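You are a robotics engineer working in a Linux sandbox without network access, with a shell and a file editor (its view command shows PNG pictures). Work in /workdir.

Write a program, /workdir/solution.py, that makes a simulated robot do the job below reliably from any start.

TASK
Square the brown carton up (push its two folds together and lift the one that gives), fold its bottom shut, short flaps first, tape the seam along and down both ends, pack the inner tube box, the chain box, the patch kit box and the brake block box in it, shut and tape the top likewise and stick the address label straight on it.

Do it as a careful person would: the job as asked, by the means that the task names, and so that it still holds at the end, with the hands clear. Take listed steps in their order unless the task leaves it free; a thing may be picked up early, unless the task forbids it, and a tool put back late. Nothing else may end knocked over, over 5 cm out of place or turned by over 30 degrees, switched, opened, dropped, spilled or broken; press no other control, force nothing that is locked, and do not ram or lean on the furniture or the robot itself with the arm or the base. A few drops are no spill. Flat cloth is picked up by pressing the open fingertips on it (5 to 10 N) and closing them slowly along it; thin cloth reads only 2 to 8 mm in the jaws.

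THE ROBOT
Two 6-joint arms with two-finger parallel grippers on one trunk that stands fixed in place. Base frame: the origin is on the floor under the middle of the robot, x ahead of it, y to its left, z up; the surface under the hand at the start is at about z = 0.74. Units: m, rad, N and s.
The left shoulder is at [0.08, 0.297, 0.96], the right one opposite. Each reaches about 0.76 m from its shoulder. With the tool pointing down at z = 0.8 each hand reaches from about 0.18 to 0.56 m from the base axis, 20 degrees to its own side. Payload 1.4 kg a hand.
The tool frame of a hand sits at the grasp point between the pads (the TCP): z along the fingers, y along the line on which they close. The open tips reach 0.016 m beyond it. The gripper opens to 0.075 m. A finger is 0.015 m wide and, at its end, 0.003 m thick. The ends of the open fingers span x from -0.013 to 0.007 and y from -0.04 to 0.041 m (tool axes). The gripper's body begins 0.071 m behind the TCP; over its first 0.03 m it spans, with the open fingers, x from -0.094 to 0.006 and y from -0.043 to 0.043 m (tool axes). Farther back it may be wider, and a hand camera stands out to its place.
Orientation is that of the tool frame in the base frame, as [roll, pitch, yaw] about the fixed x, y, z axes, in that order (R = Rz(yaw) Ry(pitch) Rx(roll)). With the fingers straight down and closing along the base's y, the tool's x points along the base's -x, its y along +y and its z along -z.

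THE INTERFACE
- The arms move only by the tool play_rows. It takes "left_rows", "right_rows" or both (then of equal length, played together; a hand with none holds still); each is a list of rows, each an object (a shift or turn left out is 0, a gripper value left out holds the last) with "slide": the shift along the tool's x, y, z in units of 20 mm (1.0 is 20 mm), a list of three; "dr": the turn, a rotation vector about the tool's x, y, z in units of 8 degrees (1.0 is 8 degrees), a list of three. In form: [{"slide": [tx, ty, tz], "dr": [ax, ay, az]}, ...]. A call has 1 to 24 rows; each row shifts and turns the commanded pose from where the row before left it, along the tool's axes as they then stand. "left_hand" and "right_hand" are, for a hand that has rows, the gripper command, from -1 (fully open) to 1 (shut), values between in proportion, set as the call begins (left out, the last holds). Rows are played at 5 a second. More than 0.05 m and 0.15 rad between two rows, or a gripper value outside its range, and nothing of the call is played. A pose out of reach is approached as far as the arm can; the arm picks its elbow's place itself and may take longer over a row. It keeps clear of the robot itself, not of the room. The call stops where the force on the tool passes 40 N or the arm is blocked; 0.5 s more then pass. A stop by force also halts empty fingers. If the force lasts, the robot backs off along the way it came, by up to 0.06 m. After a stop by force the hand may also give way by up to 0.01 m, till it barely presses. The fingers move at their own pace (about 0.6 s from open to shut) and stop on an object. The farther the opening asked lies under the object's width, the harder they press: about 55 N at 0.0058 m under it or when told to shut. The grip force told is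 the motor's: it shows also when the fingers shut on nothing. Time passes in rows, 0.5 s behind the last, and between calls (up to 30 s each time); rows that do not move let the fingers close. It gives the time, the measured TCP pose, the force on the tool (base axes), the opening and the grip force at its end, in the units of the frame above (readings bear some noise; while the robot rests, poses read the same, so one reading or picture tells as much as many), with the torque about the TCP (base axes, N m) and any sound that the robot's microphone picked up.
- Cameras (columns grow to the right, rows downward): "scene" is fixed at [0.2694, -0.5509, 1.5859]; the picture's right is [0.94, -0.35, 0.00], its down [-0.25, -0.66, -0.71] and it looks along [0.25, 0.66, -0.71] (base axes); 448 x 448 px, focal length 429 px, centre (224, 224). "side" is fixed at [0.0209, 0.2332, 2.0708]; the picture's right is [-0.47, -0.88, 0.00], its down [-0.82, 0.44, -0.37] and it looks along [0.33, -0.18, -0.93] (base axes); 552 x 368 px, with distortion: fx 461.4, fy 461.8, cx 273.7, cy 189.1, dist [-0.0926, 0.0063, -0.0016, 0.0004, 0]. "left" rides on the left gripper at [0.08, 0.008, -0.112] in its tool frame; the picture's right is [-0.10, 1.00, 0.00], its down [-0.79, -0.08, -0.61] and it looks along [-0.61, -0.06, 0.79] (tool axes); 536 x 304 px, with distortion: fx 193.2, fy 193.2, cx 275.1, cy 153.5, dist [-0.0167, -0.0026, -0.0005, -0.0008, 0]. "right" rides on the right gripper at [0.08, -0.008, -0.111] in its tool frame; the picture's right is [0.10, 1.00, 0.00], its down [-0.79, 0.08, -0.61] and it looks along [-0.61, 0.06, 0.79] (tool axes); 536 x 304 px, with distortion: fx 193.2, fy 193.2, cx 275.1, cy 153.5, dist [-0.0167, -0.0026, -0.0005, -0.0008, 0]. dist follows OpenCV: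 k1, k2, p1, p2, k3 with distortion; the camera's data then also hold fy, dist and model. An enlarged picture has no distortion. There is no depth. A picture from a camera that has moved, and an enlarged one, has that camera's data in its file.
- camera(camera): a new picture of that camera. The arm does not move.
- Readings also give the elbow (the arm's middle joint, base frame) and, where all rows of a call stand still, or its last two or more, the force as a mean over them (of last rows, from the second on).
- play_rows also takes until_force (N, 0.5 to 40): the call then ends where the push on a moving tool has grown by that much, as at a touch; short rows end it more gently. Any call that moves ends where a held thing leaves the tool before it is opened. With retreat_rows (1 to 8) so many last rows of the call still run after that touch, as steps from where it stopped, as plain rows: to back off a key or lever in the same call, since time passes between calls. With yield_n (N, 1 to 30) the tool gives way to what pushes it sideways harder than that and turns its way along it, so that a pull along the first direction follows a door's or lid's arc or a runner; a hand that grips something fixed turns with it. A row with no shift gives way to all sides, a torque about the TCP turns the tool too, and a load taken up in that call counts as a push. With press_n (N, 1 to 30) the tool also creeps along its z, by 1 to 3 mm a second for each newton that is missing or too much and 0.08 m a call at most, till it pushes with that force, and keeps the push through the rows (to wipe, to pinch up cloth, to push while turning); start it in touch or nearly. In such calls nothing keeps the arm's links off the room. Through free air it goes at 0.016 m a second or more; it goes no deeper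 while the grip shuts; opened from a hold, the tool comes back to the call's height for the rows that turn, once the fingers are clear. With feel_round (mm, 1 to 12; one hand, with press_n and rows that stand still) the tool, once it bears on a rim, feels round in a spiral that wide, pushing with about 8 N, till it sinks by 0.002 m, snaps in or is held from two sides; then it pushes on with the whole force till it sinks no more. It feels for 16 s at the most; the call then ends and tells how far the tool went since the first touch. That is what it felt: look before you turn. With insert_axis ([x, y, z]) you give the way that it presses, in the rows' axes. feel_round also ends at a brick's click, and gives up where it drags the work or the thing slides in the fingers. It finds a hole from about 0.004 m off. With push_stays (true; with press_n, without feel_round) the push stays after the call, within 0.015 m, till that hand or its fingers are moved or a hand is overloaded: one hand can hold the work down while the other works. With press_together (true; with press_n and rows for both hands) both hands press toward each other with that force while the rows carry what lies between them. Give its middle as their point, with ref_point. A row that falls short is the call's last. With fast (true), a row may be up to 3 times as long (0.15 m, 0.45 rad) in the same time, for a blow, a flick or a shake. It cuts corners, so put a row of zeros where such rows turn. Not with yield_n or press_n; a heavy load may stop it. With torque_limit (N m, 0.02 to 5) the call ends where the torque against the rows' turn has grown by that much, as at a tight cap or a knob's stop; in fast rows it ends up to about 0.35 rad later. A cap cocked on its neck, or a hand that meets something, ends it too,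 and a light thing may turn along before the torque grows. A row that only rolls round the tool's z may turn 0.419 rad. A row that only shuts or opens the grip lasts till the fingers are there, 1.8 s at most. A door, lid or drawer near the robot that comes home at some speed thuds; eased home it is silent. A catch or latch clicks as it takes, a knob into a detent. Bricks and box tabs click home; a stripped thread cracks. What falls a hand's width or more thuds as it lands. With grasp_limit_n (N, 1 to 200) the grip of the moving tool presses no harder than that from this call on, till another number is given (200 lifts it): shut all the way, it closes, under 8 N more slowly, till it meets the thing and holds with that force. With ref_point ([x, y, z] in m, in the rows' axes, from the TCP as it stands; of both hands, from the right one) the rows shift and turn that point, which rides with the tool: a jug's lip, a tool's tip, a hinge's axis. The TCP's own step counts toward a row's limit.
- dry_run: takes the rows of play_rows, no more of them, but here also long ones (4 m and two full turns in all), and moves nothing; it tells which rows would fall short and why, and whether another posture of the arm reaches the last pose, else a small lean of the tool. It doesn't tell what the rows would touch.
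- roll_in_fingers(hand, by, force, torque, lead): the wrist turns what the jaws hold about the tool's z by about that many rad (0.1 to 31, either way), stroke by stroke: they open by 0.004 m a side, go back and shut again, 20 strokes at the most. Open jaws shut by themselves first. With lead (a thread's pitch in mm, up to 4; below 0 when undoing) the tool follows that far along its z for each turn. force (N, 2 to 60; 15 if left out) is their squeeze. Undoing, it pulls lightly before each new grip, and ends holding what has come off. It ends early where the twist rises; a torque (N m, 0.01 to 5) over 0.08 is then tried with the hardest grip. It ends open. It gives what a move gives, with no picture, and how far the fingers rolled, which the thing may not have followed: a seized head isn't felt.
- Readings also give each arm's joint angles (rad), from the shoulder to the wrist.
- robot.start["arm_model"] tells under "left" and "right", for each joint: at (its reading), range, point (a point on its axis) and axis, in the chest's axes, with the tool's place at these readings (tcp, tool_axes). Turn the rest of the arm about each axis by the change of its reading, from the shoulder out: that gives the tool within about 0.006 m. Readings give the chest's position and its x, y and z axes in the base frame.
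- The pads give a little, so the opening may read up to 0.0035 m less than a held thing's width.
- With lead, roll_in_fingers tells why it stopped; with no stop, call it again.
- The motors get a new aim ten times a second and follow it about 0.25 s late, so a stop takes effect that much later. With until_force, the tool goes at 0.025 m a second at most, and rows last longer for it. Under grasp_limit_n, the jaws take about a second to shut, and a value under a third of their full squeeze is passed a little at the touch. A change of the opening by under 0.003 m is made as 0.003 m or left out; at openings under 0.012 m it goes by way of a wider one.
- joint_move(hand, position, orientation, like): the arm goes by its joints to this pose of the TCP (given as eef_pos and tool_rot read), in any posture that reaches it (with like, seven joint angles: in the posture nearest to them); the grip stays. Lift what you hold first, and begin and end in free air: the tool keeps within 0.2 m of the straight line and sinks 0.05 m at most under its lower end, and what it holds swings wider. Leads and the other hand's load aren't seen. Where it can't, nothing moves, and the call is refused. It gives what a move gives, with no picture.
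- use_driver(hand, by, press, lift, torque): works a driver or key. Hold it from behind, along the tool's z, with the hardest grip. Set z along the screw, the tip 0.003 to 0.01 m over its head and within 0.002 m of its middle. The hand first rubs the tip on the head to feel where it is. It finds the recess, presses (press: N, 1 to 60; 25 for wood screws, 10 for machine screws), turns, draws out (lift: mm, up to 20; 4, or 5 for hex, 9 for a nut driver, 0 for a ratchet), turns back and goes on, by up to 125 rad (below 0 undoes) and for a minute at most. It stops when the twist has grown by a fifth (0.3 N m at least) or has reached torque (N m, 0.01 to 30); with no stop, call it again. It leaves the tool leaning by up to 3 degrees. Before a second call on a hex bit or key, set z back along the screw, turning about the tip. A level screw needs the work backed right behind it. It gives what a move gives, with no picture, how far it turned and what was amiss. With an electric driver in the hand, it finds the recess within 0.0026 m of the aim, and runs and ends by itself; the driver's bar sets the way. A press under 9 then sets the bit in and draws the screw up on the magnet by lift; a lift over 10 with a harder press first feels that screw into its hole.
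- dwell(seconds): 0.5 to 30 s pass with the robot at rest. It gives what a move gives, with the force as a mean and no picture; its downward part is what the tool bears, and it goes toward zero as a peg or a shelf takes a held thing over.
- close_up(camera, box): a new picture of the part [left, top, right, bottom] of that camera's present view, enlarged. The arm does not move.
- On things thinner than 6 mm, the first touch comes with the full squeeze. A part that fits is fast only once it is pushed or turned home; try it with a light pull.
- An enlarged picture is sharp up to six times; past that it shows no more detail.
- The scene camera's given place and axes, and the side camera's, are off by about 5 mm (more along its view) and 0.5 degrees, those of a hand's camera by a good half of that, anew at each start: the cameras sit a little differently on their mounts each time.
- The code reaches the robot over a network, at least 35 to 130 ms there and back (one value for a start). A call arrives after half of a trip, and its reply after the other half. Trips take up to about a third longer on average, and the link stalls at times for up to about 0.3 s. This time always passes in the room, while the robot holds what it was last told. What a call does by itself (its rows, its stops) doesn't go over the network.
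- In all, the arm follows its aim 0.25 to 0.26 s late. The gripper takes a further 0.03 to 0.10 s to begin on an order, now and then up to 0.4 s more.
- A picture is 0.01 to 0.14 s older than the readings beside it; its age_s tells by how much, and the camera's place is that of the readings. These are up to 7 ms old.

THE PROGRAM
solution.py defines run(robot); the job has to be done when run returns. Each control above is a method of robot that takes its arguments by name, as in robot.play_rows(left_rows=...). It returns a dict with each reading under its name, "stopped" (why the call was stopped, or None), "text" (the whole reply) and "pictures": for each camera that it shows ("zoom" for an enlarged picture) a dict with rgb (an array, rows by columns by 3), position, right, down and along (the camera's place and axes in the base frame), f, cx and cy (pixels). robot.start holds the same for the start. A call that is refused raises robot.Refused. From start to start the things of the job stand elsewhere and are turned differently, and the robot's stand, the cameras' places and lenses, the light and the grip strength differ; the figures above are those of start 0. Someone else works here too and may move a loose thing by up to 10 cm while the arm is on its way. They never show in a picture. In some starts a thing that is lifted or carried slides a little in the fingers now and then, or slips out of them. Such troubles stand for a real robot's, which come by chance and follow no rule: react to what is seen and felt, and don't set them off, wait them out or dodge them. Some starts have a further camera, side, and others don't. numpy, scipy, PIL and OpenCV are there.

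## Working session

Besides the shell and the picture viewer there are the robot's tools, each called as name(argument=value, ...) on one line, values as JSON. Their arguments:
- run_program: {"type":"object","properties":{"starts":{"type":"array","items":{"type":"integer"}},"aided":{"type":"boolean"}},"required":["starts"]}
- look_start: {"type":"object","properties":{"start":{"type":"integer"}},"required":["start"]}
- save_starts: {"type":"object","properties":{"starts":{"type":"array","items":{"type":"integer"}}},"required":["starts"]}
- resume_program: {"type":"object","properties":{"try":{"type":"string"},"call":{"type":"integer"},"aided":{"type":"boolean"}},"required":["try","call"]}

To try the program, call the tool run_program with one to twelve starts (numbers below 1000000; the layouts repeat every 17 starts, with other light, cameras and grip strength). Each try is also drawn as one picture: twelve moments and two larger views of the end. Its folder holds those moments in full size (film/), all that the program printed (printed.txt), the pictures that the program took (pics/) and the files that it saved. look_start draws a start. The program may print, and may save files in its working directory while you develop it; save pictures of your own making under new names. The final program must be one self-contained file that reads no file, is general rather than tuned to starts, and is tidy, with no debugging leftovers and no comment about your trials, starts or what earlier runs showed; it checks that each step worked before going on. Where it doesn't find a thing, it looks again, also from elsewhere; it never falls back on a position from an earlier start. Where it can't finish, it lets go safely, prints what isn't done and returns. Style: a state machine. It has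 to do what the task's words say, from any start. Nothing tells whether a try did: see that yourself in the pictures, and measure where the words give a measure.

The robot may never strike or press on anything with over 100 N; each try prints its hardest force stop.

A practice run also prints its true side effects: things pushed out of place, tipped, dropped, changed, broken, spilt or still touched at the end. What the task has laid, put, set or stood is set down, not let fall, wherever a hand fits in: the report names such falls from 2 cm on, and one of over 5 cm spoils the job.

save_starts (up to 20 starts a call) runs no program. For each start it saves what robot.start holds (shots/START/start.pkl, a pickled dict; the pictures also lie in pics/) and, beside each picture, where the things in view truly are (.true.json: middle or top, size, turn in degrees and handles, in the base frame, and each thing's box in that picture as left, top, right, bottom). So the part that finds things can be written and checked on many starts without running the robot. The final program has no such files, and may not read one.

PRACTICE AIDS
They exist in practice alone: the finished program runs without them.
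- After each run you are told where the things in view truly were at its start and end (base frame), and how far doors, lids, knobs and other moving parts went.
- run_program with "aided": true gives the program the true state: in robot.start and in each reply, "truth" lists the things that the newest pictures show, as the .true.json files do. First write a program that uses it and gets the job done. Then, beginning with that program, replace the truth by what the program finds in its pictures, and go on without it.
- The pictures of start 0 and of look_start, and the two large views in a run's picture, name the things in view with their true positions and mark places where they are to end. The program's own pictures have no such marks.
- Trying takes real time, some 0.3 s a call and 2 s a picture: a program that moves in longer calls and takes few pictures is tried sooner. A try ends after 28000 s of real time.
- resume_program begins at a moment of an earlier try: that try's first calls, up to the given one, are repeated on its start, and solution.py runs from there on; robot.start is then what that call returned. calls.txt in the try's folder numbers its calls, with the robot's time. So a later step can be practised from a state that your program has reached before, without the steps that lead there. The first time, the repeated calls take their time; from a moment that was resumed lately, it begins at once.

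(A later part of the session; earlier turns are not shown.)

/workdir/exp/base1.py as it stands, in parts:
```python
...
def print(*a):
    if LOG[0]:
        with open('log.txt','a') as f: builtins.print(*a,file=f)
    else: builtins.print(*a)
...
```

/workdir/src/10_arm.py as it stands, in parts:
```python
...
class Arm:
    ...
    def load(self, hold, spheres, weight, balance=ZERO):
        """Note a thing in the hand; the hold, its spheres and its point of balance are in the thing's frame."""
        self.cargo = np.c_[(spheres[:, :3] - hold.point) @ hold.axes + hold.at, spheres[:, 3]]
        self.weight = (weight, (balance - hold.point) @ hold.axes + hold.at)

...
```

```bash
cd /workdir; cat src/60_steps.py
```

```text
# ---------------------------------------------------------------- the job

class Job:
    """The state machine. Each state is a method that does one step, checks it, and gives the next state."""

    def __init__(self, robot):
        self.hands = Hands(robot)
        self.left, self.right = self.hands.arms
        self.world = World()
        self.eyes = Eyes(self.hands, self.world)
        self.gun_home = None        # where the gun lay, for as long as it is away from there
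        self.taped = set()
        self.packed = []
        self.labelled = False
        self.first = None           # the long flap that is to be folded first

    # ---- shared moves

    def approach(self, thing, plan, find, opening):
        """Bring hands to the first of their planned aims; give the rest, fitted to a last look at the thing."""
        for _ in range(4):
            paths = plan(thing)
            for arm, path in paths.items():
                self.hands.travel(arm, path[0], self.world.everything(), opening)
            self.hands.settle(*paths)
            before, thing = thing, find(*paths)
            if apart(before, thing) < 0.012:
                return [[carried(aim, before, thing) for aim in path] for path in paths.values()]
        raise Trouble('the thing does not stay where it was seen')

    def stand_back(self, *arms):
        """Take hands up and out of the way."""
        for arm in arms:
            self.hands.travel(arm, arm.aim_of(RAISED * vec(arm.side, 1, 1, 1, 1, 1)), self.world.everything())

    # ---- the gun

    def take_gun(self, plan):
        """Grip the gun by the hold that the plan gives for it, and give that hold."""
        def path(gun):
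            aim = placed(plan(gun), gun)
            return {self.right: [shifted(aim, 0.07 * UP), aim]}

        way, = self.approach(self.world.gun, path, self.eyes.find_gun, 0.055)
        self.hands.move({self.right: way}, step=0.015)
        self.hands.settle(self.right)
        if not 0.017 < self.hands.grip(self.right, 0) < 0.027:
            raise Trouble('the jaws missed the handle of the gun')
        hold = carried(self.right.measured(), self.world.gun, ORIGIN)
        self.right.load(hold, GUN_SPHERES, GUN_WEIGHT, ROLL)
        self.world.gun = None
        return hold

    def put_gun(self, hold, goal):
        aim = placed(hold, goal)
        self.hands.move({self.right: [shifted(aim, 0.025 * UP), shifted(aim, 0.008 * UP)]}, step=0.015)
        self.right.unload()
        self.hands.move({self.right: aim}, step=0.006)
        self.hands.grip(self.right, 0.055)
        self.hands.move({self.right: shifted(aim, 0.08 * UP)})
        self.world.gun = goal
        self.eyes.find_gun(self.right)

    def move_gun(self, goal_for):
        """Lift the gun a little and lay it down nearby."""
        def plan(gun):
            holds = [gun_hold(lean, False) for lean in (0, 10, 20, 30)]
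            stages = [[Stage(placed(hold, pose), [TABLE_TOP] + self.world.fixtures()) for pose in (gun, goal_for(gun))]
                      for hold in holds]
            self.gun_home = self.gun_home if self.taped else gun
            return best_of([(hold, choose(self.right, run, 0.055, rigid=True)[1]) for hold, run in zip(holds, stages)],
                           'move the gun')

        hold = self.take_gun(plan)
        self.hands.move({self.right: shifted(self.right.aim, 0.025 * UP)}, step=0.012)
        self.put_gun(hold, goal_for(self.gun_home))

    def lay_gun_ready(self):
        """Lay the gun clear of the carton and across the arm, so that it can be gripped the other way round."""
        def aside(gun):
            handle, roll = (gun.centre + gun.axes @ part for part in (HANDLE, ROLL))
            handle[1] = min(handle[1], max(roll[1] - 0.19, self.world.carton.corners()[:, 1].min() - 0.27))
            out = (handle - self.right.base) * vec(1, 1, 0)
            handle = handle - out + unit(out) * np.clip(norm(out), 0.36, 0.52)
            axes = turn(UP, bearing(out) + 82)
            return gun._replace(centre=handle - axes @ HANDLE, axes=axes)

        self.move_gun(aside)
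        return self.square_up

    # ---- squaring up

    def slide_flat(self):
        """Slide the flat carton, if need be, to where both hands can get at its folds."""
        world, carton = self.world, self.world.carton
        options = []
        for ahead, left, part in zip(*grid(np.arange(-0.09, 0.11, 0.03), (0.02, 0, -0.025, -0.05, -0.075), (0, 0.5, 1))):
            pose = carton.changed(carton.centre + vec(ahead, left, 0),
                                  turn(UP, part * (90 - bearing(carton.along()))) @ carton.axes)
            frame = flat_frame(pose)
            tube = pose.changed(frame.centre - 0.04 * frame.axes[:, 0], corner=90).resting()
            if world.has_room_for(pose) and world.has_room_for(tube):
                cost = sum(fold_spot(world, arm, pose)[1] for arm in self.hands.arms)
                options.append((pose, cost + 15 * apart(pose, carton) + 2 * (apart(pose, carton) > 0.003)))
        goal = best_of(options or [(carton, 0)], 'reach the folds')
        if apart(goal, carton) <= 0.003:
            return

        def plan(flat):
            return {arm: best_of([drag_plan(world, arm, flat.centre + 0.13 * arm.side * flat.along() + 0.005 * UP,
                                            [flat, goal])], 'slide the carton') for arm in self.hands.arms}

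        self.hands.move(dict(zip(self.hands.arms, self.approach(carton, plan, self.eyes.find_carton, 0))), step=0.012)
        self.eyes.find_carton(*self.hands.arms, expected=[goal])

    def square_up(self):
        """Push the folds together, lift the one that gives, and take it on well past square, for it springs back."""
        hands, world, arms = self.hands, self.world, self.hands.arms
        self.slide_flat()
        spots, heights = {}, {}

        def plan(flat):
            for arm in arms:
                spots[arm] = best_of([fold_spot(world, arm, flat)], 'reach the folds')
            return {arm: [fold_aim(arm, flat, spots[arm], flat.corner, 0, 0, (0.012, 0.03))] for arm in arms}

        def on_folds(*moments, using=arms):
            aims = {arm: [fold_aim(arm, carton, spots[arm], *moment) for moment in moments] for arm in using}
            return {arm: [shifted(aim, heights.get(arm, 0) * UP, aim.force) for aim in aims[arm]] for arm in using}

        self.approach(world.carton, plan, self.eyes.find_carton, 0)
        carton = world.carton
        heights.update(hands.feel_table({arm: path[0] for arm, path in on_folds((0, 0, 0, (0.012, 0))).items()}))
        felt, corner = dict(heights), carton.corner
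        for left, right in FOLD_SEARCH:
            if corner > 7:
                break
            heights.update({self.left: felt[self.left] + left, self.right: felt[self.right] + right})
            hands.move(on_folds((corner, 0, 0, (0.006, 0.001)), (corner, 0, 0, (0.002, 0))), step=0.006)
            hands.settle(*arms, within=0.0007, tries=4)
            hands.move(on_folds((corner, 3), (corner, 19)), step=0.006)
            hands.move(on_folds((14, 19)), step=0.004)
            corner = self.eyes.find_carton(*arms, expected=[opened(carton, 14), tilted(carton, 5)]).corner
            if corner <= 7:
                hands.move(on_folds((2, 19), (2, 0), (2, 0, 0, (0.008, 0.001))), step=0.008)
                carton = self.eyes.find_carton(*arms, expected=[carton])
                corner = carton.corner
        if corner <= 7:
            raise Trouble('neither fold gives')
        hands.move(on_folds(*[(angle, max(3, 190 / angle)) for angle in np.linspace(max(corner, 14), 90, 9)]), step=0.008)
        hands.move(on_folds((90, 0), (91, 0), (92, 1), (92, 1, 0.04), (95, 1, 0.04), (108, 2, 0.04)), step=0.01)
        hands.move(on_folds((108, 0, 0.04, (0.02, 0.015)), (108, 0, 0.04, (0.08, 0.07)), using=[self.left]), step=0.015)
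        hands.move(on_folds((90, 0, 0.04, (0.15, 0.17)), using=[self.left]))
        hands.move(on_folds(*[(angle, 0, 0.04) for angle in (120, 130, 141, 130, 120, 110, 100, 91)],
                            (91, 0, 0.04, (0.05, 0)), (91, 0, 0.04, (0.08, 0)), using=[self.right]), step=0.008)
        square = opened(carton, 84)
        if self.eyes.find_carton(*arms, expected=[square.changed(square.centre - 0.035 * carton.along())]).corner < 70:
            raise Trouble('the carton fell flat again')
        return self.stand_on_top

    # ---- turning the carton

    def carry(self, goal, tip=0):
        """Squeeze the carton between the fingertips, tip it about its long axis, and set it down at a goal."""
        hands, world = self.hands, self.world

        def plan(carton):
            return {arm: best_of([squeeze_plan(world, arm, tipping(carton, goal, tip))], 'turn the carton')
                    for arm in hands.arms}

        paths = dict(zip(hands.arms, self.approach(world.carton, plan, self.eyes.find_carton, 0)))
        hands.move({arm: path[:3] for arm, path in paths.items()}, step=0.005)
        hands.move({arm: path[3:-3] for arm, path in paths.items()}, step=0.01)
        hands.move({arm: path[-3:] for arm, path in paths.items()}, step=0.006)
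        return self.eyes.find_carton(*hands.arms, expected=[tipping(world.carton, goal, tip)[-1].resting()])

    def places(self, carton):
        """Poses on the table that have room for this carton, each with a cost for lying far from the best."""
        poses = [carton.at(vec(x, y), course) for x, y, course in
                 zip(*grid(np.arange(0.28, 0.5, 0.02), np.arange(-0.18, -0.03, 0.02), (82, 86, 90)))]
        return [(pose, 40 * norm(pose.centre[:2] - (0.395, -0.11)) + 0.15 * abs(pose.course() - 86))
                for pose in poses if self.world.has_room_for(pose, 0.02)]

    def stand_up(self, end):
        """Stand the lying carton with this end up, at a place where it can be shut and taped."""
        world, arms, carton = self.world, self.hands.arms, self.world.carton
        tip = 90 * np.sign(np.cross(end * carton.axes[:, 2], UP) @ carton.along())

        def rate(pose):
            cost = taping_plan(world, *arms, pose.lid(), TAPING_HOLDS)[1]
            cost += cost < UNFIT and min(shutting_cost(world, *arms, pose, first) for first in LONG_SIDES)
            return pose, cost + (cost < UNFIT and sum(squeeze_plan(world, arm, tipping(carton, pose, tip))[1] for arm in arms))

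        standing = carton.changed(axes=turn(carton.along(), tip) @ carton.axes, corner=88).resting()
        if self.carry(best_of([search(self.places(standing), rate, 22)], 'shut the carton'), tip).upper_end() != end:
            raise Trouble('the carton did not stand up')

    def stand_on_top(self):
        self.stand_up(BOTTOM)
        return self.fold_short_flaps

    def turn_over(self):
        """Lay the carton on a wall, and from there stand it on its taped bottom."""
        world, carton = self.world, self.world.carton

        def rate(option):
            return option, sum(squeeze_plan(world, arm, tipping(carton, *option))[1] for arm in self.hands.arms)

        if carton.upper_end():
            options = [((pose, tip), cost) for tip in (90, -90) for pose, cost in
                       self.places(carton.changed(axes=turn(carton.along(), tip) @ carton.axes).resting())]
            if self.carry(*best_of([search(options, rate, 4)], 'turn the carton')).upper_end():
                raise Trouble('the carton did not lie down')
        self.stand_up(TOP)
        return self.pack

    # ---- shutting an end

    def fold_short_flaps(self):
        """Fold both short flaps in at once, then let the left jaws hold both down."""
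        hands, world, left, right = self.hands, self.world, self.left, self.right
        side, end = world.carton.left_side(), world.carton.upper_end()
        self.first = min(LONG_SIDES, key=lambda first: shutting_cost(world, left, right, world.carton, first))

        def plan(carton):
            spanning = swept(left, span_plan(world, left, carton, self.first)[0][-1:], OPEN)
            return {left: best_of([short_flap_plan(world, left, carton, side, 0.062)], 'fold a flap'),
                    right: best_of([short_flap_plan(world, right, carton, 2 - side, 0.052, spanning)], 'fold a flap')}

        left_way, right_way = self.approach(world.carton, plan, self.eyes.find_carton, 0)
        hands.move({left: left_way, right: right_way}, step=0.008)
        hands.move({left: left_way[-3:3:-1]})
        carton = self.eyes.find_carton(left, right, expected=[world.carton.bent([side], 60).bent([2 - side], 102)])
        span = best_of([span_plan(world, left, carton, self.first)], 'hold the short flaps')
        hands.travel(left, span[0], world.everything(), OPEN)
        hands.settle(left)
        hands.move({left: span}, step=0.008)
        hands.move({right: shifted(right.aim, 0.03 * UP - 0.07 * right.aim.axes[:, 2])})
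        carton = self.eyes.find_carton(left, right, expected=[carton.bent(SHORT_SIDES, 95)])
        if min(carton.flaps[k, end] for k in SHORT_SIDES) < 80:
            raise Trouble('a short flap sprang up')
        return self.fold_long_flaps

    def pinch(self, arm, plan):
        """Take a long flap between the jaws; give the aims that bend it and draw off it."""
        others = self.hands.spheres_of_other(arm)
        way, = self.approach(self.world.carton, lambda carton: {arm: best_of([plan(carton, others)], 'bend a flap')},
                             self.eyes.find_carton, 0.034)
        self.hands.move({arm: way[:2]}, step=0.012)
        if self.hands.grip(arm, 0) < 0.0012:
            raise Trouble('the jaws missed a flap')
        return way[2:]

    def fold_long_flaps(self):
        """Bend the long flaps in, the first over the held short ones, and press both down across the seam."""
        hands, world, left, right = self.hands, self.world, self.left, self.right
        first, second, end = self.first, 4 - self.first, world.carton.upper_end()
        way = self.pinch(right, lambda carton, others: pinch_plan(
            world, right, carton, first, [*np.linspace(carton.flaps[first, end], 55, 5), FIRST_BEND], others, 0))
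        hands.move({right: way[:-2]}, step=0.008)
        hands.move({left: shifted(left.aim, 0.1 * UP + 0.01 * world.carton.wall(second).axes[:, 0])})
        hands.move({right: way[-1]}, step=0.008)
        self.eyes.find_carton(left, expected=[world.carton.bent([first], FIRST_BEND).bent(SHORT_SIDES, 88)])
        way = self.pinch(left, lambda carton, others: second_bend_plan(world, left, carton, second, others))
        hands.move({left: way[:-1]}, step=0.008)
        hands.grip(left, 0.025)
        hands.move({left: way[-1]})
        carton = self.eyes.find_carton(left, expected=[world.carton.bent([second], 30)])
        hold = TAPING_HOLDS[3]
        taping = swept(with_gun(right, hold), [roller_aim(hold, carton.lid(), *TAPE_UP[-1])])
        way, openings = best_of([seam_plan(world, left, carton, hands.spheres_of_other(left), taping)], 'hold the seam')
        hands.travel(left, way[0], world.everything(), OPEN)
        hands.settle(left)
        for i, (aim, opening) in enumerate(zip(way[1:], openings[1:])):
            if i == 4:
                hands.grip(right, 0.022)
                edge = LENGTH / 2 + (right.aim.point - carton.centre) @ carton.along()
                hands.move({right: shifted(right.aim, -(edge + 0.055) * carton.along())}, step=0.01)
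            hands.move({left: aim}, step=0.008, grip={left: opening})
        carton = self.eyes.find_carton(left, right, expected=[carton.bent(range(4), 90)])
        if min(carton.flaps[k, end] for k in LONG_SIDES) < 82:
            raise Trouble('the long flaps did not go down')
        return self.tape

    def tape(self):
        """Roll the tape up one end wall, along the seam and down the other end wall, and tear it off."""
        hands, world, left, right = self.hands, self.world, self.left, self.right
        ready = world.gun
        hold, _ = best_of([taping_plan(world, left, right, world.carton.lid(), TAPING_HOLDS)], 'tape the seam')
        hold = self.take_gun(lambda gun: hold)
        hands.move({right: shifted(right.aim, 0.08 * UP)}, step=0.015)
        _, slope = best_of([taping_plan(world, left, right, world.carton.lid(), [hold])], 'tape the seam')

        def roll(*places):
            return [roller_aim(hold, world.carton.lid(), *place) for place in places]

        hands.travel(right, *roll(TAPE_BEFORE), world.everything())
        hands.settle(right)
        self.eyes.find_carton(left, right)
        hands.move({right: roll(TAPE_BEFORE, *TAPE_UP)}, step=0.007)
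        hands.move({left: [shifted(left.aim, ZERO), shifted(left.aim, 0.03 * UP + 0.05 * world.carton.along())]}, step=0.012)
        hands.travel(left, left.aim_of(RAISED), world.everything(), 0)
        self.eyes.find_carton(left, right)
        hands.move({right: roll(*tape_along(slope))}, step=0.008)
        self.eyes.find_carton(left, right)
        brace = best_of([brace_plan(world, left, world.carton.lid(), swept(right, roll(*tape_down(slope))))],
                        'brace the carton')
        hands.travel(left, brace[0], world.everything())
        hands.settle(left)
        hands.move({left: [shifted(brace[1], ZERO), brace[1]]}, step=0.006)
        self.eyes.find_carton(left, right)
        hands.move({right: roll(*tape_down(slope))}, step=0.007)
        self.eyes.find_carton(left, right)
        hands.move({left: [shifted(brace[1], ZERO), brace[0]]}, step=0.01)
        hands.travel(left, left.aim_of(RAISED), world.everything())
        self.eyes.find_carton(left, right)
        hands.move({right: roll(*TAPE_OFF)}, step=0.015)
        self.taped.add(world.carton.upper_end())
        hands.travel(right, shifted(placed(hold, ready), 0.08 * UP), world.everything())
        self.put_gun(hold, ready)
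        self.eyes.find_tape()
        return self.return_gun if TOP in self.taped else self.turn_over

    def return_gun(self):
        self.move_gun(lambda gun: self.gun_home)
        return self.stick_label

    # ---- packing

    def take_box(self, name):
        """Grip a box and lift it; give the arm, its hold, and the place on the table that it goes to, if any."""
        hands, world = self.hands, self.world
        arm = place = None

        def plan(box):
            nonlocal arm, place
            arm, hold, place = best_of([pack_plan(world, hands.arms, name)], f'pack the {name}')
            self.stand_back(hands.other(arm))
            return {arm: [shifted(placed(hold, box), 0.05 * UP), placed(hold, box)]}

        way, = self.approach(world.boxes[name], plan, lambda *arms: self.eyes.find_box(name, *arms),
                             jaws_for(world.boxes[name]))
        hands.move({arm: way}, step=0.012)
        hands.settle(arm)
        box = world.boxes[name]
        if abs(hands.grip(arm, 0, BOX_GRIP) - 2 * box.half[1]) > 0.006:
            raise Trouble(f'the jaws missed the {name}')
        hold = carried(arm.measured(TIP), world.boxes.pop(name), ORIGIN)
        hold = hold._replace(point=hold.point * vec(1, 0, 1))
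        arm.load(hold, np.c_[corners_of(ORIGIN._replace(half=box.half - 0.008)), np.full(8, 0.012)], BOX_WEIGHTS[name])
        hands.move({arm: shifted(arm.aim, 0.05 * UP)}, step=0.015)
        self.eyes.find_carton()
        return arm, hold, place

    def put_box(self, arm, way):
        """Take the held box along a way, let go of it, and come back the same way."""
        hands = self.hands
        hands.move({arm: way[:-1]}, step=0.015)
        hands.settle(arm)
        self.eyes.find_carton()
        arm.unload()
        hands.move({arm: shifted(way[-1], ZERO, -UP)}, step=0.005)
        hands.grip(arm, hands.width(arm) + 0.011)
        hands.move({arm: way[-2::-1]}, step=0.015)

    def pack(self):
        """Lay the next box in the carton, or else where the hand that packs it can get at it."""
        hands, world = self.hands, self.world
        name = next(name for name in SLOTS if name not in self.packed)
        arm, hold, place = self.take_box(name)

        def into(carton):
            slot = SLOTS[name]._replace(axes=turn(UP, 180 * (hold.axes[0, 0] * arm.side < 0)))
            return way_in(arm, placed(placed(hold, slot), carton.floor()), carton.floor())

        if place:
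            way = [shifted(placed(hold, place), above * UP) for above in (0.06, 0.015, 0)]
            hands.travel(arm, way[0], world.everything())
            self.put_box(arm, way)
            world.boxes[name] = place
            return self.pack
        way, = self.approach(world.carton, lambda carton: {arm: into(carton)}, self.eyes.find_carton, None)
        self.put_box(arm, way)
        self.packed.append(name)
        self.eyes.find_box(name, arm)
        self.eyes.find_carton(arm)
        del world.boxes[name]
        return self.pack if len(self.packed) < len(SLOTS) else self.fold_short_flaps

    def stick_label(self):
        return None


FOLD_SEARCH = np.array([(0, 0), (0, 1.5), (0, -1.5), (1.5, 0), (1.5, 1.5), (0, 3), (1.5, -1.5), (0, -3)]) / 1000
BOX_GRIP = 15
RAISED = vec(5, -25, 80, 80, 0, 0) * DEG
BOX_WEIGHTS = dict(zip(SLOTS, (1.3, 2.5, 0.3, 0.5)))
```

```bash
cd /workdir; cat exp/dev.py exp/why.py exp/aid.py exp/drive.py exp/rec.py exp/replay.py exp/e38.py exp/e39.py exp/e41.py; cat tools/job.sh tools/mock.py tools/ed.py tools/res.sh; cat /tmp/t3.py
```

```text
# ---- dev helpers
import pickle, builtins, traceback, time
np.set_printoptions(precision=3, suppress=True, linewidth=170)
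def log(*a,**k):
    with open('log.txt','a') as f: builtins.print(*a,file=f,**k)
class Spy:
    def __init__(s,robot,n=0):
        s.r=robot; s.start=robot.start; s.Refused=robot.Refused; s.n=n; s.truth={}; s.now={}; s.see(robot.start)
    def see(s,r):
        if r.get('truth'): s.now={t['name']:t for t in r['truth']}; s.truth.update(s.now)
    def __getattr__(s,name):
        def f(**k):
            s.n+=1
            try: r=getattr(s.r,name)(**k)
            except s.Refused as e: log('   #%d refused'%s.n,e); raise
            s.see(r)
            known=('time_s','left_','right_','chest','left joints','right joints','stops so far','hardest press','stopped')
            ex=[l for l in r['text'].split('\n') if l and not l.startswith(known) and 'times; it has' not in l and l!='taken']
            if (ex or r['stopped']) and name!='dry_run': log('   #%d'%s.n,r['stopped'],ex)
            return r
        return f
NAMES=('left','back','right','front')
def true_carton(T,C):
    th=C.corner; fl={}
    for n in('left','right'):
        if 'brown carton %s wall'%n in T: th=T['brown carton %s wall'%n]['now']
    if 'brown carton back wall' in T: th=180-T['brown carton back wall']['now']
    for i,n in enumerate(NAMES):
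        for e,en in((TOP,'top'),(BOTTOM,'bottom')):
            t=T.get('brown carton %s %s flap'%(n,en))
            if t: fl[i,e]=t['now']
    mk=lambda x:C.changed(x[:3],rotation(x[3:])@C.axes,th,fl)
    def res(x):
        c=mk(x); o=[]
        for i,n in enumerate(NAMES):
            t=T.get('brown carton'+('' if n=='front' else ' %s wall'%n))
            if t: o+=list(c.wall(i).centre-t['centre'])
            for e,en in((TOP,'top'),(BOTTOM,'bottom')):
                t=T.get('brown carton %s %s flap'%(n,en))
                if t: o+=list(c.hinge(i,e)-t['pivot'])
        return np.r_[o,1e-4*x[3:],1e-4*(x[:3]-C.centre)]
    best=None
    for x0 in(ZERO,vec(0,1.5,0),vec(0,-1.5,0),vec(3,0,0),vec(0,0,3)):
        r=least_squares(res,np.r_[C.centre,x0])
        if best is None or r.cost<best.cost: best=r
        if r.cost<1e-4: break
    return mk(best.x)
def cstr(C): return '%s yaw %.0f/%.0f z %s th %.0f '%(C.centre,bearing(C.axes[:,0]),np.arcsin(C.axes[2,0])/DEG,C.axes[:,2].round(2),C.corner)+' '.join('%s%d=%.0f'%('TB'[e<0],i,a) for (i,e),a in C.flaps.items() if abs(a)>2)
def astr(H,arm):
    m=arm.measured(arm.aim.at)
    return '%s %s err %s dq %s F %s w %.4f'%(arm.name[0],m.point,np.round((m.point-arm.aim.point)*1e3).astype(int),((arm.sent-arm.read)/DEG).round(1),arm.push(arm.aim.at).round(1),H.width(arm))
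MOCK=False
class Unp(pickle.Unpickler):
    def find_class(s,m,n):
        return globals()[n] if n in globals() and not m.startswith(('numpy','scipy','builtins','collections')) else super().find_class(m,n)
def plain(o):
    "strip our classes, so that pickle need not import this module"
    t=type(o)
    if t.__name__ in globals() and globals()[t.__name__] is t and t.__module__==plain.__module__:
        return ('#',t.__name__,plain(tuple(o)) if isinstance(o,tuple) else plain(o.__dict__))
    if t is dict: return {k:plain(v) for k,v in o.items()}
    if t in(list,tuple): return t(plain(v) for v in o)
    return o
def rich(o):
    t=type(o)
    if t is tuple and len(o)==3 and isinstance(o[0],str) and o[0]=='#':
        c=globals()[o[1]]
        if issubclass(c,tuple): return c(*rich(o[2]))
        x=c.__new__(c); x.__dict__.update(rich(o[2]))
        if o[1]=='Hands': x.arms=(x.left,x.right)
        return x
    if t is dict: return {k:rich(v) for k,v in o.items()}
    if t in(list,tuple): return t(rich(v) for v in o)
    return o
def load_state(f): return rich(pickle.load(open(f,'rb')))
class Dev:
    "experiment context"
    def __init__(s,robot,state):
        d=load_state(state) if state else dict(n=0,truth={},cams=robot.start['pictures'],C=(vec(.4,-.12,.746),np.array([[0,0,1.],[1,0,0],[0,1,0]]),2*DEG)); s.robot=Spy(robot,d['n'])
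        if 'H' in d: s.__dict__.update(d); s.H.robot=s.robot; s.robot.truth={**d['truth'],**s.robot.truth}
        else:
            s.H=Hands(s.robot); s.cams=d['cams']; c=d.get('C') or (vec(.4,-.12,.8),np.array([[0,0,1.],[1,0,0],[0,1,0]]),1.5); s.C=Carton(c[0],c[1],c[2]/DEG); s.robot.truth={**d['truth'],**s.robot.truth}
            CAL={'right':(vec(-.6,-.1,-.1,-1.2,2.1,-1.2)*DEG,vec(-.002,-.002,0)),'left':(vec(.6,.1,-.2,2.9,-1.3,-1.4)*DEG,vec(.014,.004,0))}
            for a in s.H.arms:
                a.offset,a.shift=CAL[a.name]; s.H.restart(a); a.sent=a.wanted=a.joints(*d['sent'][a.name]) if 'sent' in d else a.read; a.opening=s.H.width(a)
                if state and 'sent' not in d and not MOCK: s.robot.joint_move(hand=a.name,position=list(robot.start[a.name+'_eef_pos']),orientation=list(robot.start[a.name+'_tool_rot']))
    def save(s):
        r=s.robot; s.H.robot=None; d={k:v for k,v in s.__dict__.items() if k!='robot'}; d.update(n=r.n,truth=r.truth)
        pickle.dump(plain(d),open('state%d.pkl'%r.n,'wb')); s.H.robot=r; log('saved',r.n)
    def tell(s,tag='',*arms):
        s.C=true_carton(s.robot.now,s.C); log('#%d'%s.robot.n,tag,cstr(s.C))
        for a in arms: log('      ',astr(s.H,a))
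        for n,t in s.robot.now.items():
            if not any(k in n for k in('carton','box','label','gun','sheet')): log('    ',{k:v for k,v in t.items() if 'box' not in k})
        return s.C
    def zoom(s,c,X,size):
        if c not in s.cams or c in('left','right'): s.cams[c]=s.robot.camera(camera=c)['pictures'][c]
        p=s.cams[c]; d=X-p['position']; z=d@p['along']; u=vec(p['cx']+p['f']*(d@p['right'])/z,p['cy']+p['f']*(d@p['down'])/z); H,W=p['rgb'].shape[:2]
        half=min(H/2,size/2*p['f']/z); hw=half*W/H; u[0]=np.clip(u[0],hw,W-hw); u[1]=np.clip(u[1],half,H-half)
        return s.robot.close_up(camera=c,box=[int(u[0]-hw),int(u[1]-half),int(u[0]+hw),int(u[1]+half)])['pictures']['zoom']
    def look(s,X=None,size=.45):
        for c in('scene','side'): s.zoom(c,s.C.centre+.04*UP if X is None else X,size)
    def room(s,gun=True):
        I=np.eye(3); T=s.robot.truth
        B=[Block(vec(.7,0,.64),I,vec(.5,1,.1),.003),Block(vec(-.1,0,.45),I,vec(.235,.42,.45),.015),Block(vec(.4,.57,1),I,vec(1,.1,1),.03),Block(vec(.8,-.12,.9),I,vec(.16,.22,.17),.01)]
        for n,t in T.items():
            if n.endswith(' box') or 'feeder' in n or (gun and 'gun' in n): B.append(Block(vec(*t['centre']),turn(UP,t['yaw']),vec(*t['size'])/2,.005))
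        return B
def poke(n,t,roll,pit=0):
    "tool leaning t from the wall plane into horizontal direction n; roll 0: camera toward the wall, 180: outward"
    z=n*np.sin(t*DEG)-UP*np.cos(t*DEG); return turn(n,pit)@axes_from(z,n*np.cos(t*DEG)+UP*np.sin(t*DEG))@turn(UP,roll)
def touch(p,n,A,F=0): return Aim(p,A,TIP_CORNERS[np.argmax(n@A@TIP_CORNERS.T)],F*n)
def inflap(C,side,end,arm):
    f=C.flap(side,end); return np.round((arm.measured(arm.aim.at).point-C.hinge(side,end))@f.axes*1e3).astype(int)
def inwall(C,side,arm):
    f=C.wall(side); m=arm.measured(arm.aim.at); return '%s az %.0f lean %.0f F %.1f'%(np.round((m.point-f.centre)@f.axes*1e3).astype(int),bearing(-f.axes[:,0]@m.axes),np.arccos(-m.axes[:,2]@f.axes[:,0])/DEG,-arm.push()@f.axes[:,0])


_choose=choose; _way_cost=way_cost; WHY=[]
def explain(arm,stages,aims,opening,cost):
    o=[]
    for i,(s,a) in enumerate(zip(stages,aims)):
        q=arm.solve(a); c=arm.command_for(a); sp=arm.spheres(q,opening)
        if joint_slack(c)<.03: o.append('%d:joints%s'%(i,(c/DEG).round().astype(int)))
        tl=arm.spheres(c,opening)[0]-arm.shift; O=s.others
        for k,P,B,o2 in [(b.centre.round(2),sp[0],[b],None) for b in s.blocks]+[('trunk*',tl,TRUNK,None)]+([('arm',sp[0],[],(O.true,O.radii+.01)),('arm*',tl,[],(O.told,O.radii+.015))] if O else []):
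            g=clearance(P[:,None],sp[1][:,None],B,o2)
            if g.min()<0: o.append('%d:%s sph%d/%d %.0fmm'%(i,k,g.argmin(),len(g),1e3*g.min()))
    WHY.append('%s %s %.0f of %d: %s'%(__import__('sys')._getframe(2).f_code.co_name,arm.name,cost,len(stages),'; '.join(o[:6])))
def choose(arm,stages,opening=None,rigid=False):
    aims,cost=_choose(arm,stages,opening,rigid)
    if cost>=UNFIT: explain(arm,stages,aims,opening,cost)
    return aims,cost
def way_cost(arm,aims,blocks,opening=None,others=None):
    cost=_way_cost(arm,aims,blocks,opening,others)
    if cost>=UNFIT and (len(WHY)<3 or MOCK): explain(arm,[Stage(a,blocks,0,others) for a in aims],aims,opening,cost)
    return cost


# ---- dev: eyes from the truth, start 14
CAM = vec(.08, .008, -.112)
class Eyes:
    def __init__(s,hands,world): s.hands,s.world=hands,world
    def survey(s):
        H,W=s.hands,s.world; T=H.robot.truth
        CAL={'right':(vec(-.6,-.1,-.1,-1.2,2.1,-1.2)*DEG,vec(-.002,-.002,0)),'left':(vec(.6,.1,-.2,2.9,-1.3,-1.4)*DEG,vec(.014,.004,0))}
        for a in H.arms: a.offset,a.shift=CAL[a.name]; H.restart(a)
        import json,os; n=int(os.environ.get('LAY',14)); L=json.load(open('/workdir/exp/layouts.json'))[str(n%17)]
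        if n!=14:
            rg=np.random.default_rng(n)
            for a in H.arms:
                a.offset=rg.normal(0,1,6)*vec(.8,.5,.6,3,1.6,3)*DEG; q=a.joints(vec(.4,.2*a.side,.85),DOWN); a.shift=ZERO; a.shift=a.chain(q).position-a.chain(q+a.offset).position; H.restart(a)
        x,y,u=L['carton']; c=Carton(ZERO,turn(UP,u+90)@np.array([[0,0,1.],[1,0,0],[0,1,0]]),2).resting(); W.carton=c.changed(c.centre+vec(x,y,TABLE)-flat_frame(c).centre); s.find_carton()
        W.gun=Block(vec(*L['gun'][:2],.769),turn(UP,L['gun'][2]),GUN_HALF)
        for n,b in zip(SLOTS,L['boxes']): W.boxes[n]=Block(vec(*b[:2],TABLE+SLOTS[n].half[2]),turn(UP,b[2]),SLOTS[n].half)
        W.label=Block(vec(*L['label'][:2],.815),turn(UP,L['label'][2]+90),LABEL_HALF); W.feeder=moved(Block(FEEDER,LEVEL,FEEDER_HALF,.004),ORIGIN,W.label)
        W.table=Block(vec(L['edge']+.325,y-.09,.74),LEVEL,vec(.325,.6,0)); a,b,m=L['sign']; A=turn(UP,-np.arcsin((a-b)/.42)/DEG)@turn(LEFT,45)
        W.sign=Block(vec((a+b)/2,m,TABLE)+.15*A[:,2],A,vec(.005,.21,.15),.01); W.walls=[Block(vec(.4,y+.61,1),LEVEL,vec(1,.1,1),.03)]
        s.cams={k:{a:b for a,b in v.items()} for k,v in H.robot.start['pictures'].items()}
    def view(s,arm,X,direction,dist):
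        cam=vec(.08,.008*arm.side,-.112); al=unit(vec(-.61,-.06*arm.side,.79)); B=s.world.everything()
        offs=np.array([unit(al+k*vec(-.79,0,-.61)+j*LEFT) for k in(-.3,0) for j in(-.4,0,.4)]); i,j=grid(np.arange(len(ATTITUDES)),np.arange(len(offs)))
        A=ATTITUDES[i]; v=dot(A,offs[j][:,None,:]); ok=v@unit(direction)>.7
        P=best_of([choose(arm,[Stage(Aim(X,A[ok],cam+dist*offs[j][ok]),[b._replace(margin=b.margin+.015) for b in B],8*(1-v[ok]@unit(direction)),s.hands.spheres_of_other(arm))],None,True)],'look')
        s.hands.travel(arm,P[0],B)
    def find_carton(s,*arms,expected=()):
        W=s.world; e=expected[0] if len(expected) else W.carton
        W.carton=e if MOCK else true_carton(s.hands.robot.now,e)
        if not MOCK:
            log('#%d'%s.hands.robot.n,sys._getframe(1).f_code.co_name,cstr(W.carton),'off %.0f'%(1e3*apart(e,W.carton)))
            for a in s.hands.arms:
                if a.aim.force.any() or len(a.cargo): log('      ',astr(s.hands,a))
        return W.carton
    def find_tape(s):
        C=s.world.carton; X=C.centre+.11*C.along()+.02*UP; s.view(s.hands.left,X,-C.along()-.6*UP,.25); s.zoom('left',X,.25)
    def thing(s,name,old):
        t=s.hands.robot.now.get(name)
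        if MOCK or not t: return old
        log('#%d'%s.hands.robot.n,name,t['centre'],t['yaw'],t['tilt'],'exp',old.centre,round(bearing(old.axes[:,0])))
        return old._replace(centre=vec(*t['centre']),axes=turn(UP,t['yaw']))
    def find_gun(s,*arms): s.world.gun=s.thing('red tape gun',s.world.gun); return s.world.gun
    def find_box(s,name,*arms): b=s.world.boxes[name]=s.thing(name,s.world.boxes.get(name,ORIGIN)); return b
    def zoom(s,c,X,size):
        if not MOCK: s.robot=s.hands.robot; Dev.zoom(s,c,X,size); del s.robot


import sys
def save_job(J,state):
    if MOCK: return
    r=J.hands.robot; J.hands.robot=None
    d=dict(n=r.n,truth=r.truth,state=state,H=J.hands,W=J.world,E={k:v for k,v in J.eyes.__dict__.items() if k not in('hands','world')},J={k:v for k,v in J.__dict__.items() if k not in('hands','left','right','world','eyes')})
    pickle.dump(plain(d),open('state%d.pkl'%r.n,'wb')); J.hands.robot=r
def make_job(robot,path=None):
    if not path:
        J=Job(Spy(robot)); J.eyes.survey(); return J,'lay_gun_ready'
    d=load_state(path); J=Job.__new__(Job); J.__dict__.update(d['J']); J.hands,J.world=d['H'],d['W']; J.left,J.right=J.hands.arms; J.packed=list(J.packed)
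    J.hands.robot=r=Spy(robot,d['n']); r.truth={**d['truth'],**r.truth}
    J.eyes=Eyes.__new__(Eyes); J.eyes.__dict__.update(d['E'],hands=J.hands,world=J.world)
    return J,d['state']
def drive(robot,path=None,until=None,count=99,state=None):
    J,st=make_job(robot,path); state=getattr(J,state or st)
    if MOCK:
        Hands.width=lambda H,a:{'take_gun':.022,'pinch':.0026}.get(sys._getframe(2).f_code.co_name) or 2*getattr(sys._getframe(2).f_locals.get('box'),'half',ZERO)[1]
    while state and count:
        log('=== #%d %s t=%.0f cpu=%.0f'%(J.hands.robot.n,state.__name__,J.hands.reply['time_s'],time.process_time()),cstr(J.world.carton) if MOCK else ''); count-=1; WHY.clear()
        try: state=state()
        except Trouble as e:
            log('TROUBLE',e,'#%d'%J.hands.robot.n,[f.name+':%d'%f.lineno for f in traceback.extract_tb(e.__traceback__)[1:]],*(WHY[::max(1,len(WHY)//12)] if MOCK else WHY[-3:]),*[astr(J.hands,a) for a in J.hands.arms],sep='\n'); J.eyes.find_carton(); J.eyes.zoom('scene',J.world.carton.centre,.5); J.eyes.zoom('side',J.world.carton.centre,.5); break
        save_job(J,state and state.__name__)
        if state and state.__name__==until: break
    log('=== end #%d'%J.hands.robot.n)
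    return J
RECS=[]
_pinit=Picture.__init__
def _rec(s,camera,data,hands):
    _pinit(s,camera,data,hands); s.raw=(camera.name,data,{k:v for k,v in hands.reply.items() if k not in('pictures','truth','arm_model')}); RECS.append(s.raw)
Picture.__init__=_rec
import sys,time,pickle,glob,json,os
exec(''.join(open(f).read() for f in sorted(glob.glob('/workdir/src/*.py'))+['/workdir/exp/dev.py']))
def draw(p,blocks,reach=None,creased=True,rgb=None,k=1):
    im=np.uint8(np.dstack([np.clip(p.image*60+128,0,255)]*3)) if rgb is None else rgb[...,::-1].copy(); im=cv2.resize(im,None,fx=k,fy=k)
    pts=edges_of(blocks)[0]; u,d=p.project(pts); ok=p.shows(u,d)&(d<p.depths(u,blocks)+.002)
    cv=cv2.resize(np.uint8(p.arms.reshape(int(np.ceil(p.size[0]/4)),-1).T<2),im.shape[1::-1],interpolation=0); im[...,0]=np.where(cv,150,im[...,0])
    for a in u[ok]: cv2.circle(im,tuple(np.int32((a+.5)*k)),1,(0,0,255),-1)
    if reach:
        for a in p.match(blocks,reach,creased).pixels: cv2.circle(im,tuple(np.int32((a+.5)*k)),0,(0,255,0),-1)
    return im
def show(ims,cols,scale=1):
    h,w=max(i.shape[0] for i in ims),max(i.shape[1] for i in ims); M=np.zeros((h*-(-len(ims)//cols),w*cols,3),np.uint8)
    for j,i in enumerate(ims): M[j//cols*h:j//cols*h+i.shape[0],j%cols*w:j%cols*w+i.shape[1]]=i
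    cv2.imwrite('/workdir/view/a.png',cv2.resize(M,None,fx=scale,fy=scale,interpolation=cv2.INTER_AREA))
class Rb: pass
def load_survey(path):
    R,T,T0=pickle.load(open(path,'rb')); r=Rb(); r.start={**R[0][2],'pictures':{n:d for n,d,_ in R[:3]}}; H=Hands(r); W=World(); E=Eyes(H,W); cams={c.name:c for c in E.cameras.values()}; P=[]
    for n,d,rep in R: H.note(rep); P.append(Picture(cams[n],d,H)); P[-1].rgb=cv2.undistort(d['rgb'],np.r_[np.c_[np.diag(P[-1].focal),P[-1].middle],[UP]],np.array(d.get('dist',np.zeros(5))))
    E.learn_tints(P); return E,P,T

def ltell(J,tag):
    t=J.hands.robot.now.get('address label'); log('#%d'%J.hands.robot.n,tag,t and {k:v for k,v in t.items() if 'box' not in k and k!='name'}); log('    ',astr(J.hands,J.left))
def run(robot):
    J,_=make_job(robot,'/workdir/runs/082_start14/state364.pkl'); H=J.hands; L,R=H.arms; W=J.world; E=J.eyes
    J.stand_back(R)
    lab=W.label; pitch,flip=grid(np.arange(5,31,5),(-1,1)); z=turn(LEFT,pitch)@AHEAD
    holds=Aim(vec(-.057+.02,0,0),axes_from(z,np.outer(flip,LEFT)),TIP)
    lid=W.carton.lid(); goal=Block(lid.centre+.04*lid.axes[:,1]+.02*UP,lid.axes@turn(UP,180)@turn(LEFT,15),LABEL_HALF)
    B=[TABLE_TOP]+TRUNK+W.walls+[W.sign]+W.carton.blocks()
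    way,c=choose(L,[Stage(placed(shifted(holds,-.04*AHEAD),lab),B,.05*pitch),Stage(placed(holds,lab),B),Stage(placed(holds,goal),B)],.02,True); log(c,way[1].axes,[(L.solve(a)/DEG).round() for a in way])
    H.travel(L,way[0],W.everything(),.025); H.settle(L); E.zoom('left',lab.centre-.04*AHEAD,.1); ltell(J,'before')
    H.move({L:way[1]},step=.008); H.settle(L); H.robot.camera(camera='left'); log(H.grip(L,0)); H.robot.camera(camera='left'); ltell(J,'grip')
    save_job(J,'x')
    for d in((-.01,0,.005),(-.03,0,.015),(-.06,0,.03),(-.1,0,.05)):
        H.move({L:shifted(way[1],vec(*d))},step=.006); ltell(J,d); E.zoom('scene',lab.centre+vec(*d),.2)
    H.robot.camera(camera='left'); save_job(J,'x')

def ltell(J,tag):
    t=J.hands.robot.now.get('address label'); lid=J.world.carton.lid(); log('#%d'%J.hands.robot.n,tag,t and ((t['centre']-lid.centre)@lid.axes,t['yaw'],t['tilt'],t['foot_top_z']))
    for a in J.hands.arms: log('    ',astr(J.hands,a))
    J.eyes.zoom('scene',lid.centre,.25)
def run(robot):
    J,_=make_job(robot,'/workdir/runs/084_start14/state386.pkl'); H=J.hands; L,R=H.arms; W=J.world; E=J.eyes
    lid=W.carton.lid(); goal=Block(lid.centre+.04*lid.axes[:,1],lid.axes@turn(UP,180),LABEL_HALF)
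    def A(x,h,p): return placed(Aim(vec(x,0,h),axes_from(turn(LEFT,p)@AHEAD,-LEFT),TIP),goal)
    H.travel(L,A(-.01,.08,25),W.everything()); H.settle(L); ltell(J,'over')
    H.move({L:[A(-.01,.055,25),A(-.025,.035,28)]},step=.005); ltell(J,'touch')
    H.move({L:[A(-.033,.018,30),A(-.035,.006,33)]},step=.005); ltell(J,'laid'); save_job(J,'x')
    sp=H.spheres_of_other(R); B=W.around()
    way,c=choose(R,[Stage(touch_aims(goal.centre+x*goal.axes[:,0]+h*UP,-UP,STEEP,f),B,2*(1+STEEP[:,2,2]),o) for x,h,f,o in((.035,.03,0,sp),(.035,0,0,sp),(.035,0,6,sp),(0,0,5,None),(-.045,0,5,None),(-.045,0,0,None),(-.045,.06,0,None))],0,True); log(c)
    H.travel(R,way[0],W.everything(),0); H.settle(R); H.move({R:way[1:3]},step=.006); ltell(J,'pressed'); save_job(J,'x')
    H.move({L:A(-.035,.01,33)},grip={L:.008},rest=2); ltell(J,'open')
    H.move({L:A(-.07,.02,33)},step=.006); ltell(J,'back')
    H.move({L:A(-.16,.06,33)}); ltell(J,'away')
    H.move({R:way[3:]},step=.006); J.stand_back(R); ltell(J,'wiped'); H.robot.camera(camera='left')
def run(robot):
    H=Hands(Spy(robot)); W=World(); E=Eyes(H,W)
    try: E.survey()
    finally:
        if not MOCK: pickle.dump((RECS,H.robot.truth,robot.start.get('truth')),open('survey.pkl','wb'))
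    log(H.reply['time_s'],cstr(W.carton),flat_frame(W.carton).centre)
    for a in H.arms: log(a.offset/DEG,a.shift*1e3,E.cameras[a].error[:3]*1e3)
#!/bin/bash
# tools/job.sh "python args of drive" [more files]
cd /workdir; A="$1"; shift; cat src/*.py exp/dev.py exp/why.py exp/aid.py exp/drive.py > solution.py; echo "def run(robot): drive(robot,$A)" >> solution.py; cat /dev/null "$@" >> solution.py; python3 -m py_compile solution.py
"runs solution.py against an ideal robot without physics: tools/mock.py state.pkl|start"
import sys,os,pickle,time; sys.path.insert(0,'/workdir')
import solution as S
from solution import *
import __main__
arg=sys.argv[1]
if arg.isdigit(): st=pickle.load(open('/workdir/shots/%s/start.pkl'%arg,'rb'))
else:
    d=load_state(os.path.abspath(arg)); st=d['last'] if 'last' in d else d['H'].reply
os.chdir('/tmp'); open('log.txt','w')
class R:
    class Refused(Exception): pass
    def __init__(s):
        s.start=s.last=dict(st); s.rows=0; s.calls=0
        s.pose={h:(np.array(st[h+'_eef_pos']),Rotation.from_euler('xyz',st[h+'_tool_rot']).as_matrix()) for h in('left','right')}
        if not arg.isdigit():
            if 'sent' in d: s.pose=dict(d['sent'])
            else: s.pose={a.name:a.chain(a.sent)[:2] for a in d['H'].arms}
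    def play_rows(s,**k):
        r=dict(s.last); r['stopped']=None; r['text']=''; s.calls+=1; s.rows+=max(len(k.get(h+'_rows',[])) for h in s.pose)
        for h in s.pose:
            p,A=s.pose[h]
            for w in k.get(h+'_rows',[]):
                assert norm(vec(*w['slide']))*.02<=.05 and norm(vec(*w['dr']))*8*DEG<=.15,w
                p=p+A@vec(*w['slide'])*.02; A=A@rotation(vec(*w['dr'])*8*DEG)
            s.pose[h]=p,A; r[h+'_eef_pos']=p; r[h+'_tool_rot']=Rotation.from_matrix(A).as_euler('xyz')
            if h+'_hand' in k: r[h+'_gripper_width']=(1-k[h+'_hand'])/2*.075
        s.last=r; return r
    def dwell(s,**k): return s.last
    camera=dwell
    def close_up(s,**k): return {**s.last,"pictures":{"zoom":st["pictures"]["scene"]}}
for n in('look','zoom','save'): setattr(Dev,n,lambda *a,**k:None)
S.log=print; S.MOCK=True
r=R(); t=time.time(); run(r); print('mock ok: %d calls %d rows ~%.0f s, cpu %.1f'%(r.calls,r.rows,r.rows*.2+r.calls*.7,time.time()-t))
def sub(f,a,b,n=1):
    import glob
    f=glob.glob('/workdir/src/%s*'%f)[0] if f.isdigit() else '/workdir/'+f
    s=open(f).read(); assert a in s,(f,a); assert n!=1 or s.count(a)==1,('many',a); open(f,'w').write(s.replace(a,b))
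def between(f,a,b,new):
    import glob
    f=glob.glob('/workdir/src/%s*'%f)[0] if f.isdigit() else '/workdir/'+f
    s=open(f).read(); i=s.index(a); j=s.index(b,i+1) if b else len(s); open(f,'w').write(s[:i]+new+s[j:])
#!/bin/bash
cd /workdir; L=$(tools/last.sh); rm -f view/a.png; echo $L; cat $L/log.txt; tail -5 $L/printed.txt; python3 tools/mont.py view/a.png ${1:-3} ${2:-1} $(ls $L/pics/*.png 2>/dev/null | grep -v /000_) 2>/dev/null
exec(open('/workdir/exp/replay.py').read())
E,P,T=load_survey('/workdir/runs/089_start13/survey.pkl'); t=time.time()
flat = Carton(WORKSPACE, axes_from(AHEAD, LEFT), 2).resting()
s=locate(LOOKS['carton'], [flat], P, TRUNK, reach=vec(0.25, 0.35, 60)); print(time.time()-t,s[1:]); C=E.calibrate(s.thing,P); print(time.time()-t)
print(np.array([p.agreement(C.blocks()) for p in P]).T*100)
O=TRUNK[:1]+C.blocks(); B=[]
def go(n,g,sp=ON_TABLE,reach=ANYWHERE,tn=None):
    t=time.time(); s=locate(LOOKS[n],[g],P,O,sp,reach); tt=T.get(tn or n,{}); print(n,s.thing.centre,'%.1f'%bearing(s.thing.axes[:,0]),s.thing.axes[:,2],'%.2f %.2f'%s[1:],tt.get('centre'),tt.get('yaw'),tt.get('size'),'%.1fs'%(time.time()-t)); B.extend(LOOKS[n].parts(s.thing)); return s.thing
go('sign',Block(vec(.7,-.1,TABLE+.106),turn(LEFT,45),vec(.002,.21,.15)),vec(.02,.02,.02,0,8,8),vec(.2,.3,30),'carton leaflet')
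f=go('feeder',Block(WORKSPACE+.036*UP,LEVEL,FEEDER_HALF),tn='label feeder')
go('label',Block(vec(*f.centre[:2],LABEL_HEIGHT),LEVEL,LABEL_HALF+.0002*UP),reach=vec(.05,.05,180),tn='address label')
go('gun',Block(WORKSPACE+.029*UP,LEVEL,GUN_HALF),tn='red tape gun')
for n in SLOTS: go(n,Block(WORKSPACE+SLOTS[n].half[2]*UP,LEVEL,SLOTS[n].half))
O+=B
go('table',Block(WORKSPACE+vec(.1,0,-.002),LEVEL,vec(.325,.6,.002)),vec(.02,.02,0,0,0,0),vec(.2,.2,0))
show([draw(P[i],B,rgb=P[i].rgb) for i in(0,1,2,13,18,20)],3,.85)
```

```bash
cd /workdir; df -h . | tail -1; du -sh runs; ls runs/089_start13 runs/089_start13/pics | head -30; head -8 runs/089_start13/calls.txt | cut -c1-150; python3 -c "
import json
L=json.load(open('exp/layouts.json'))
for k,v in L.items(): print(k,[round(a,2) for a in v['carton']],round(v['edge'],2),[round(a,2) for a in v['sign']],'boxes minx %.2f maxy %.2f'%(min(b[0] for b in v['boxes']),max(b[1] for b in v['boxes'])),[round(a,2) for a in v['gun']])"
```

```text
/dev/vda        252G  2.2G   79G   3% /
702M	runs
runs/089_start13:
calls.txt
film
film.png
log.txt
pics
printed.txt
solution.py
survey.pkl

runs/089_start13/pics:
000_left.json
000_left.png
000_right.json
000_right.png
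000_scene.json
000_scene.png
000_side.json
000_side.png
005_left.json
005_left.png
006_zoom.json
006_zoom.png
009_left.json
009_left.png
011_left.json
011_left.png
016_left.json
016_left.png
018_left.json
1 4.2 s play_rows
2 9.8 s play_rows
3 11.4 s play_rows
4 11.5 s camera
5 11.6 s close_up
6 14.9 s play_rows
7 15.0 s camera
8 18.3 s play_rows
0 [0.45, 0.01, -90.0] 0.26 [0.71, 0.71, -0.2] boxes minx 0.33 maxy 0.40 [0.5, -0.38, 5]
1 [0.35, -0.03, -91.0] 0.23 [0.65, 0.6, -0.06] boxes minx 0.36 maxy 0.40 [0.47, -0.45, 5]
2 [0.33, 0.07, -80.0] 0.18 [0.6, 0.63, -0.04] boxes minx 0.23 maxy 0.46 [0.4, -0.37, 15]
3 [0.45, -0.09, -90.0] 0.27 [0.72, 0.72, -0.22] boxes minx 0.36 maxy 0.28 [0.5, -0.51, 5]
4 [0.39, -0.05, -80.0] 0.21 [0.68, 0.64, -0.17] boxes minx 0.29 maxy 0.36 [0.45, -0.42, 17]
5 [0.41, -0.05, -88.0] 0.21 [0.66, 0.6, -0.19] boxes minx 0.32 maxy 0.28 [0.5, -0.45, 0]
6 [0.4, -0.02, -68.0] 0.21 [0.67, 0.62, -0.12] boxes minx 0.29 maxy 0.31 [0.41, -0.49, 0]
7 [0.48, -0.08, -74] 0.31 [0.68, 0.76, -0.14] boxes minx 0.38 maxy 0.29 [0.54, -0.47, 8]
8 [0.4, -0.04, -90.0] 0.24 [0.67, 0.67, -0.16] boxes minx 0.32 maxy 0.31 [0.45, -0.43, 5]
9 [0.47, -0.12, -71.0] 0.26 [0.68, 0.68, -0.13] boxes minx 0.38 maxy 0.28 [0.51, -0.55, 5]
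10 [0.29, -0.08, -76.0] 0.14 [0.56, 0.54, -0.13] boxes minx 0.24 maxy 0.35 [0.41, -0.51, -15]
11 [0.45, -0.09, -90.0] 0.26 [0.72, 0.72, -0.22] boxes minx 0.33 maxy 0.27 [0.51, -0.52, 5]
12 [0.41, -0.02, -79.0] 0.16 [0.65, 0.63, -0.07] boxes minx 0.27 maxy 0.37 [0.46, -0.45, -8]
13 [0.25, -0.01, -85.0] 0.1 [0.56, 0.57, -0.19] boxes minx 0.25 maxy 0.36 [0.41, -0.45, 0]
14 [0.4, -0.04, -90.0] 0.24 [0.67, 0.67, -0.16] boxes minx 0.30 maxy 0.27 [0.45, -0.43, 5]
15 [0.51, -0.09, -90] 0.32 [0.77, 0.77, -0.21] boxes minx 0.45 maxy 0.29 [0.57, -0.49, 5]
16 [0.45, -0.02, -65.0] 0.26 [0.7, 0.7, -0.16] boxes minx 0.38 maxy 0.38 [0.5, -0.39, 17]
```

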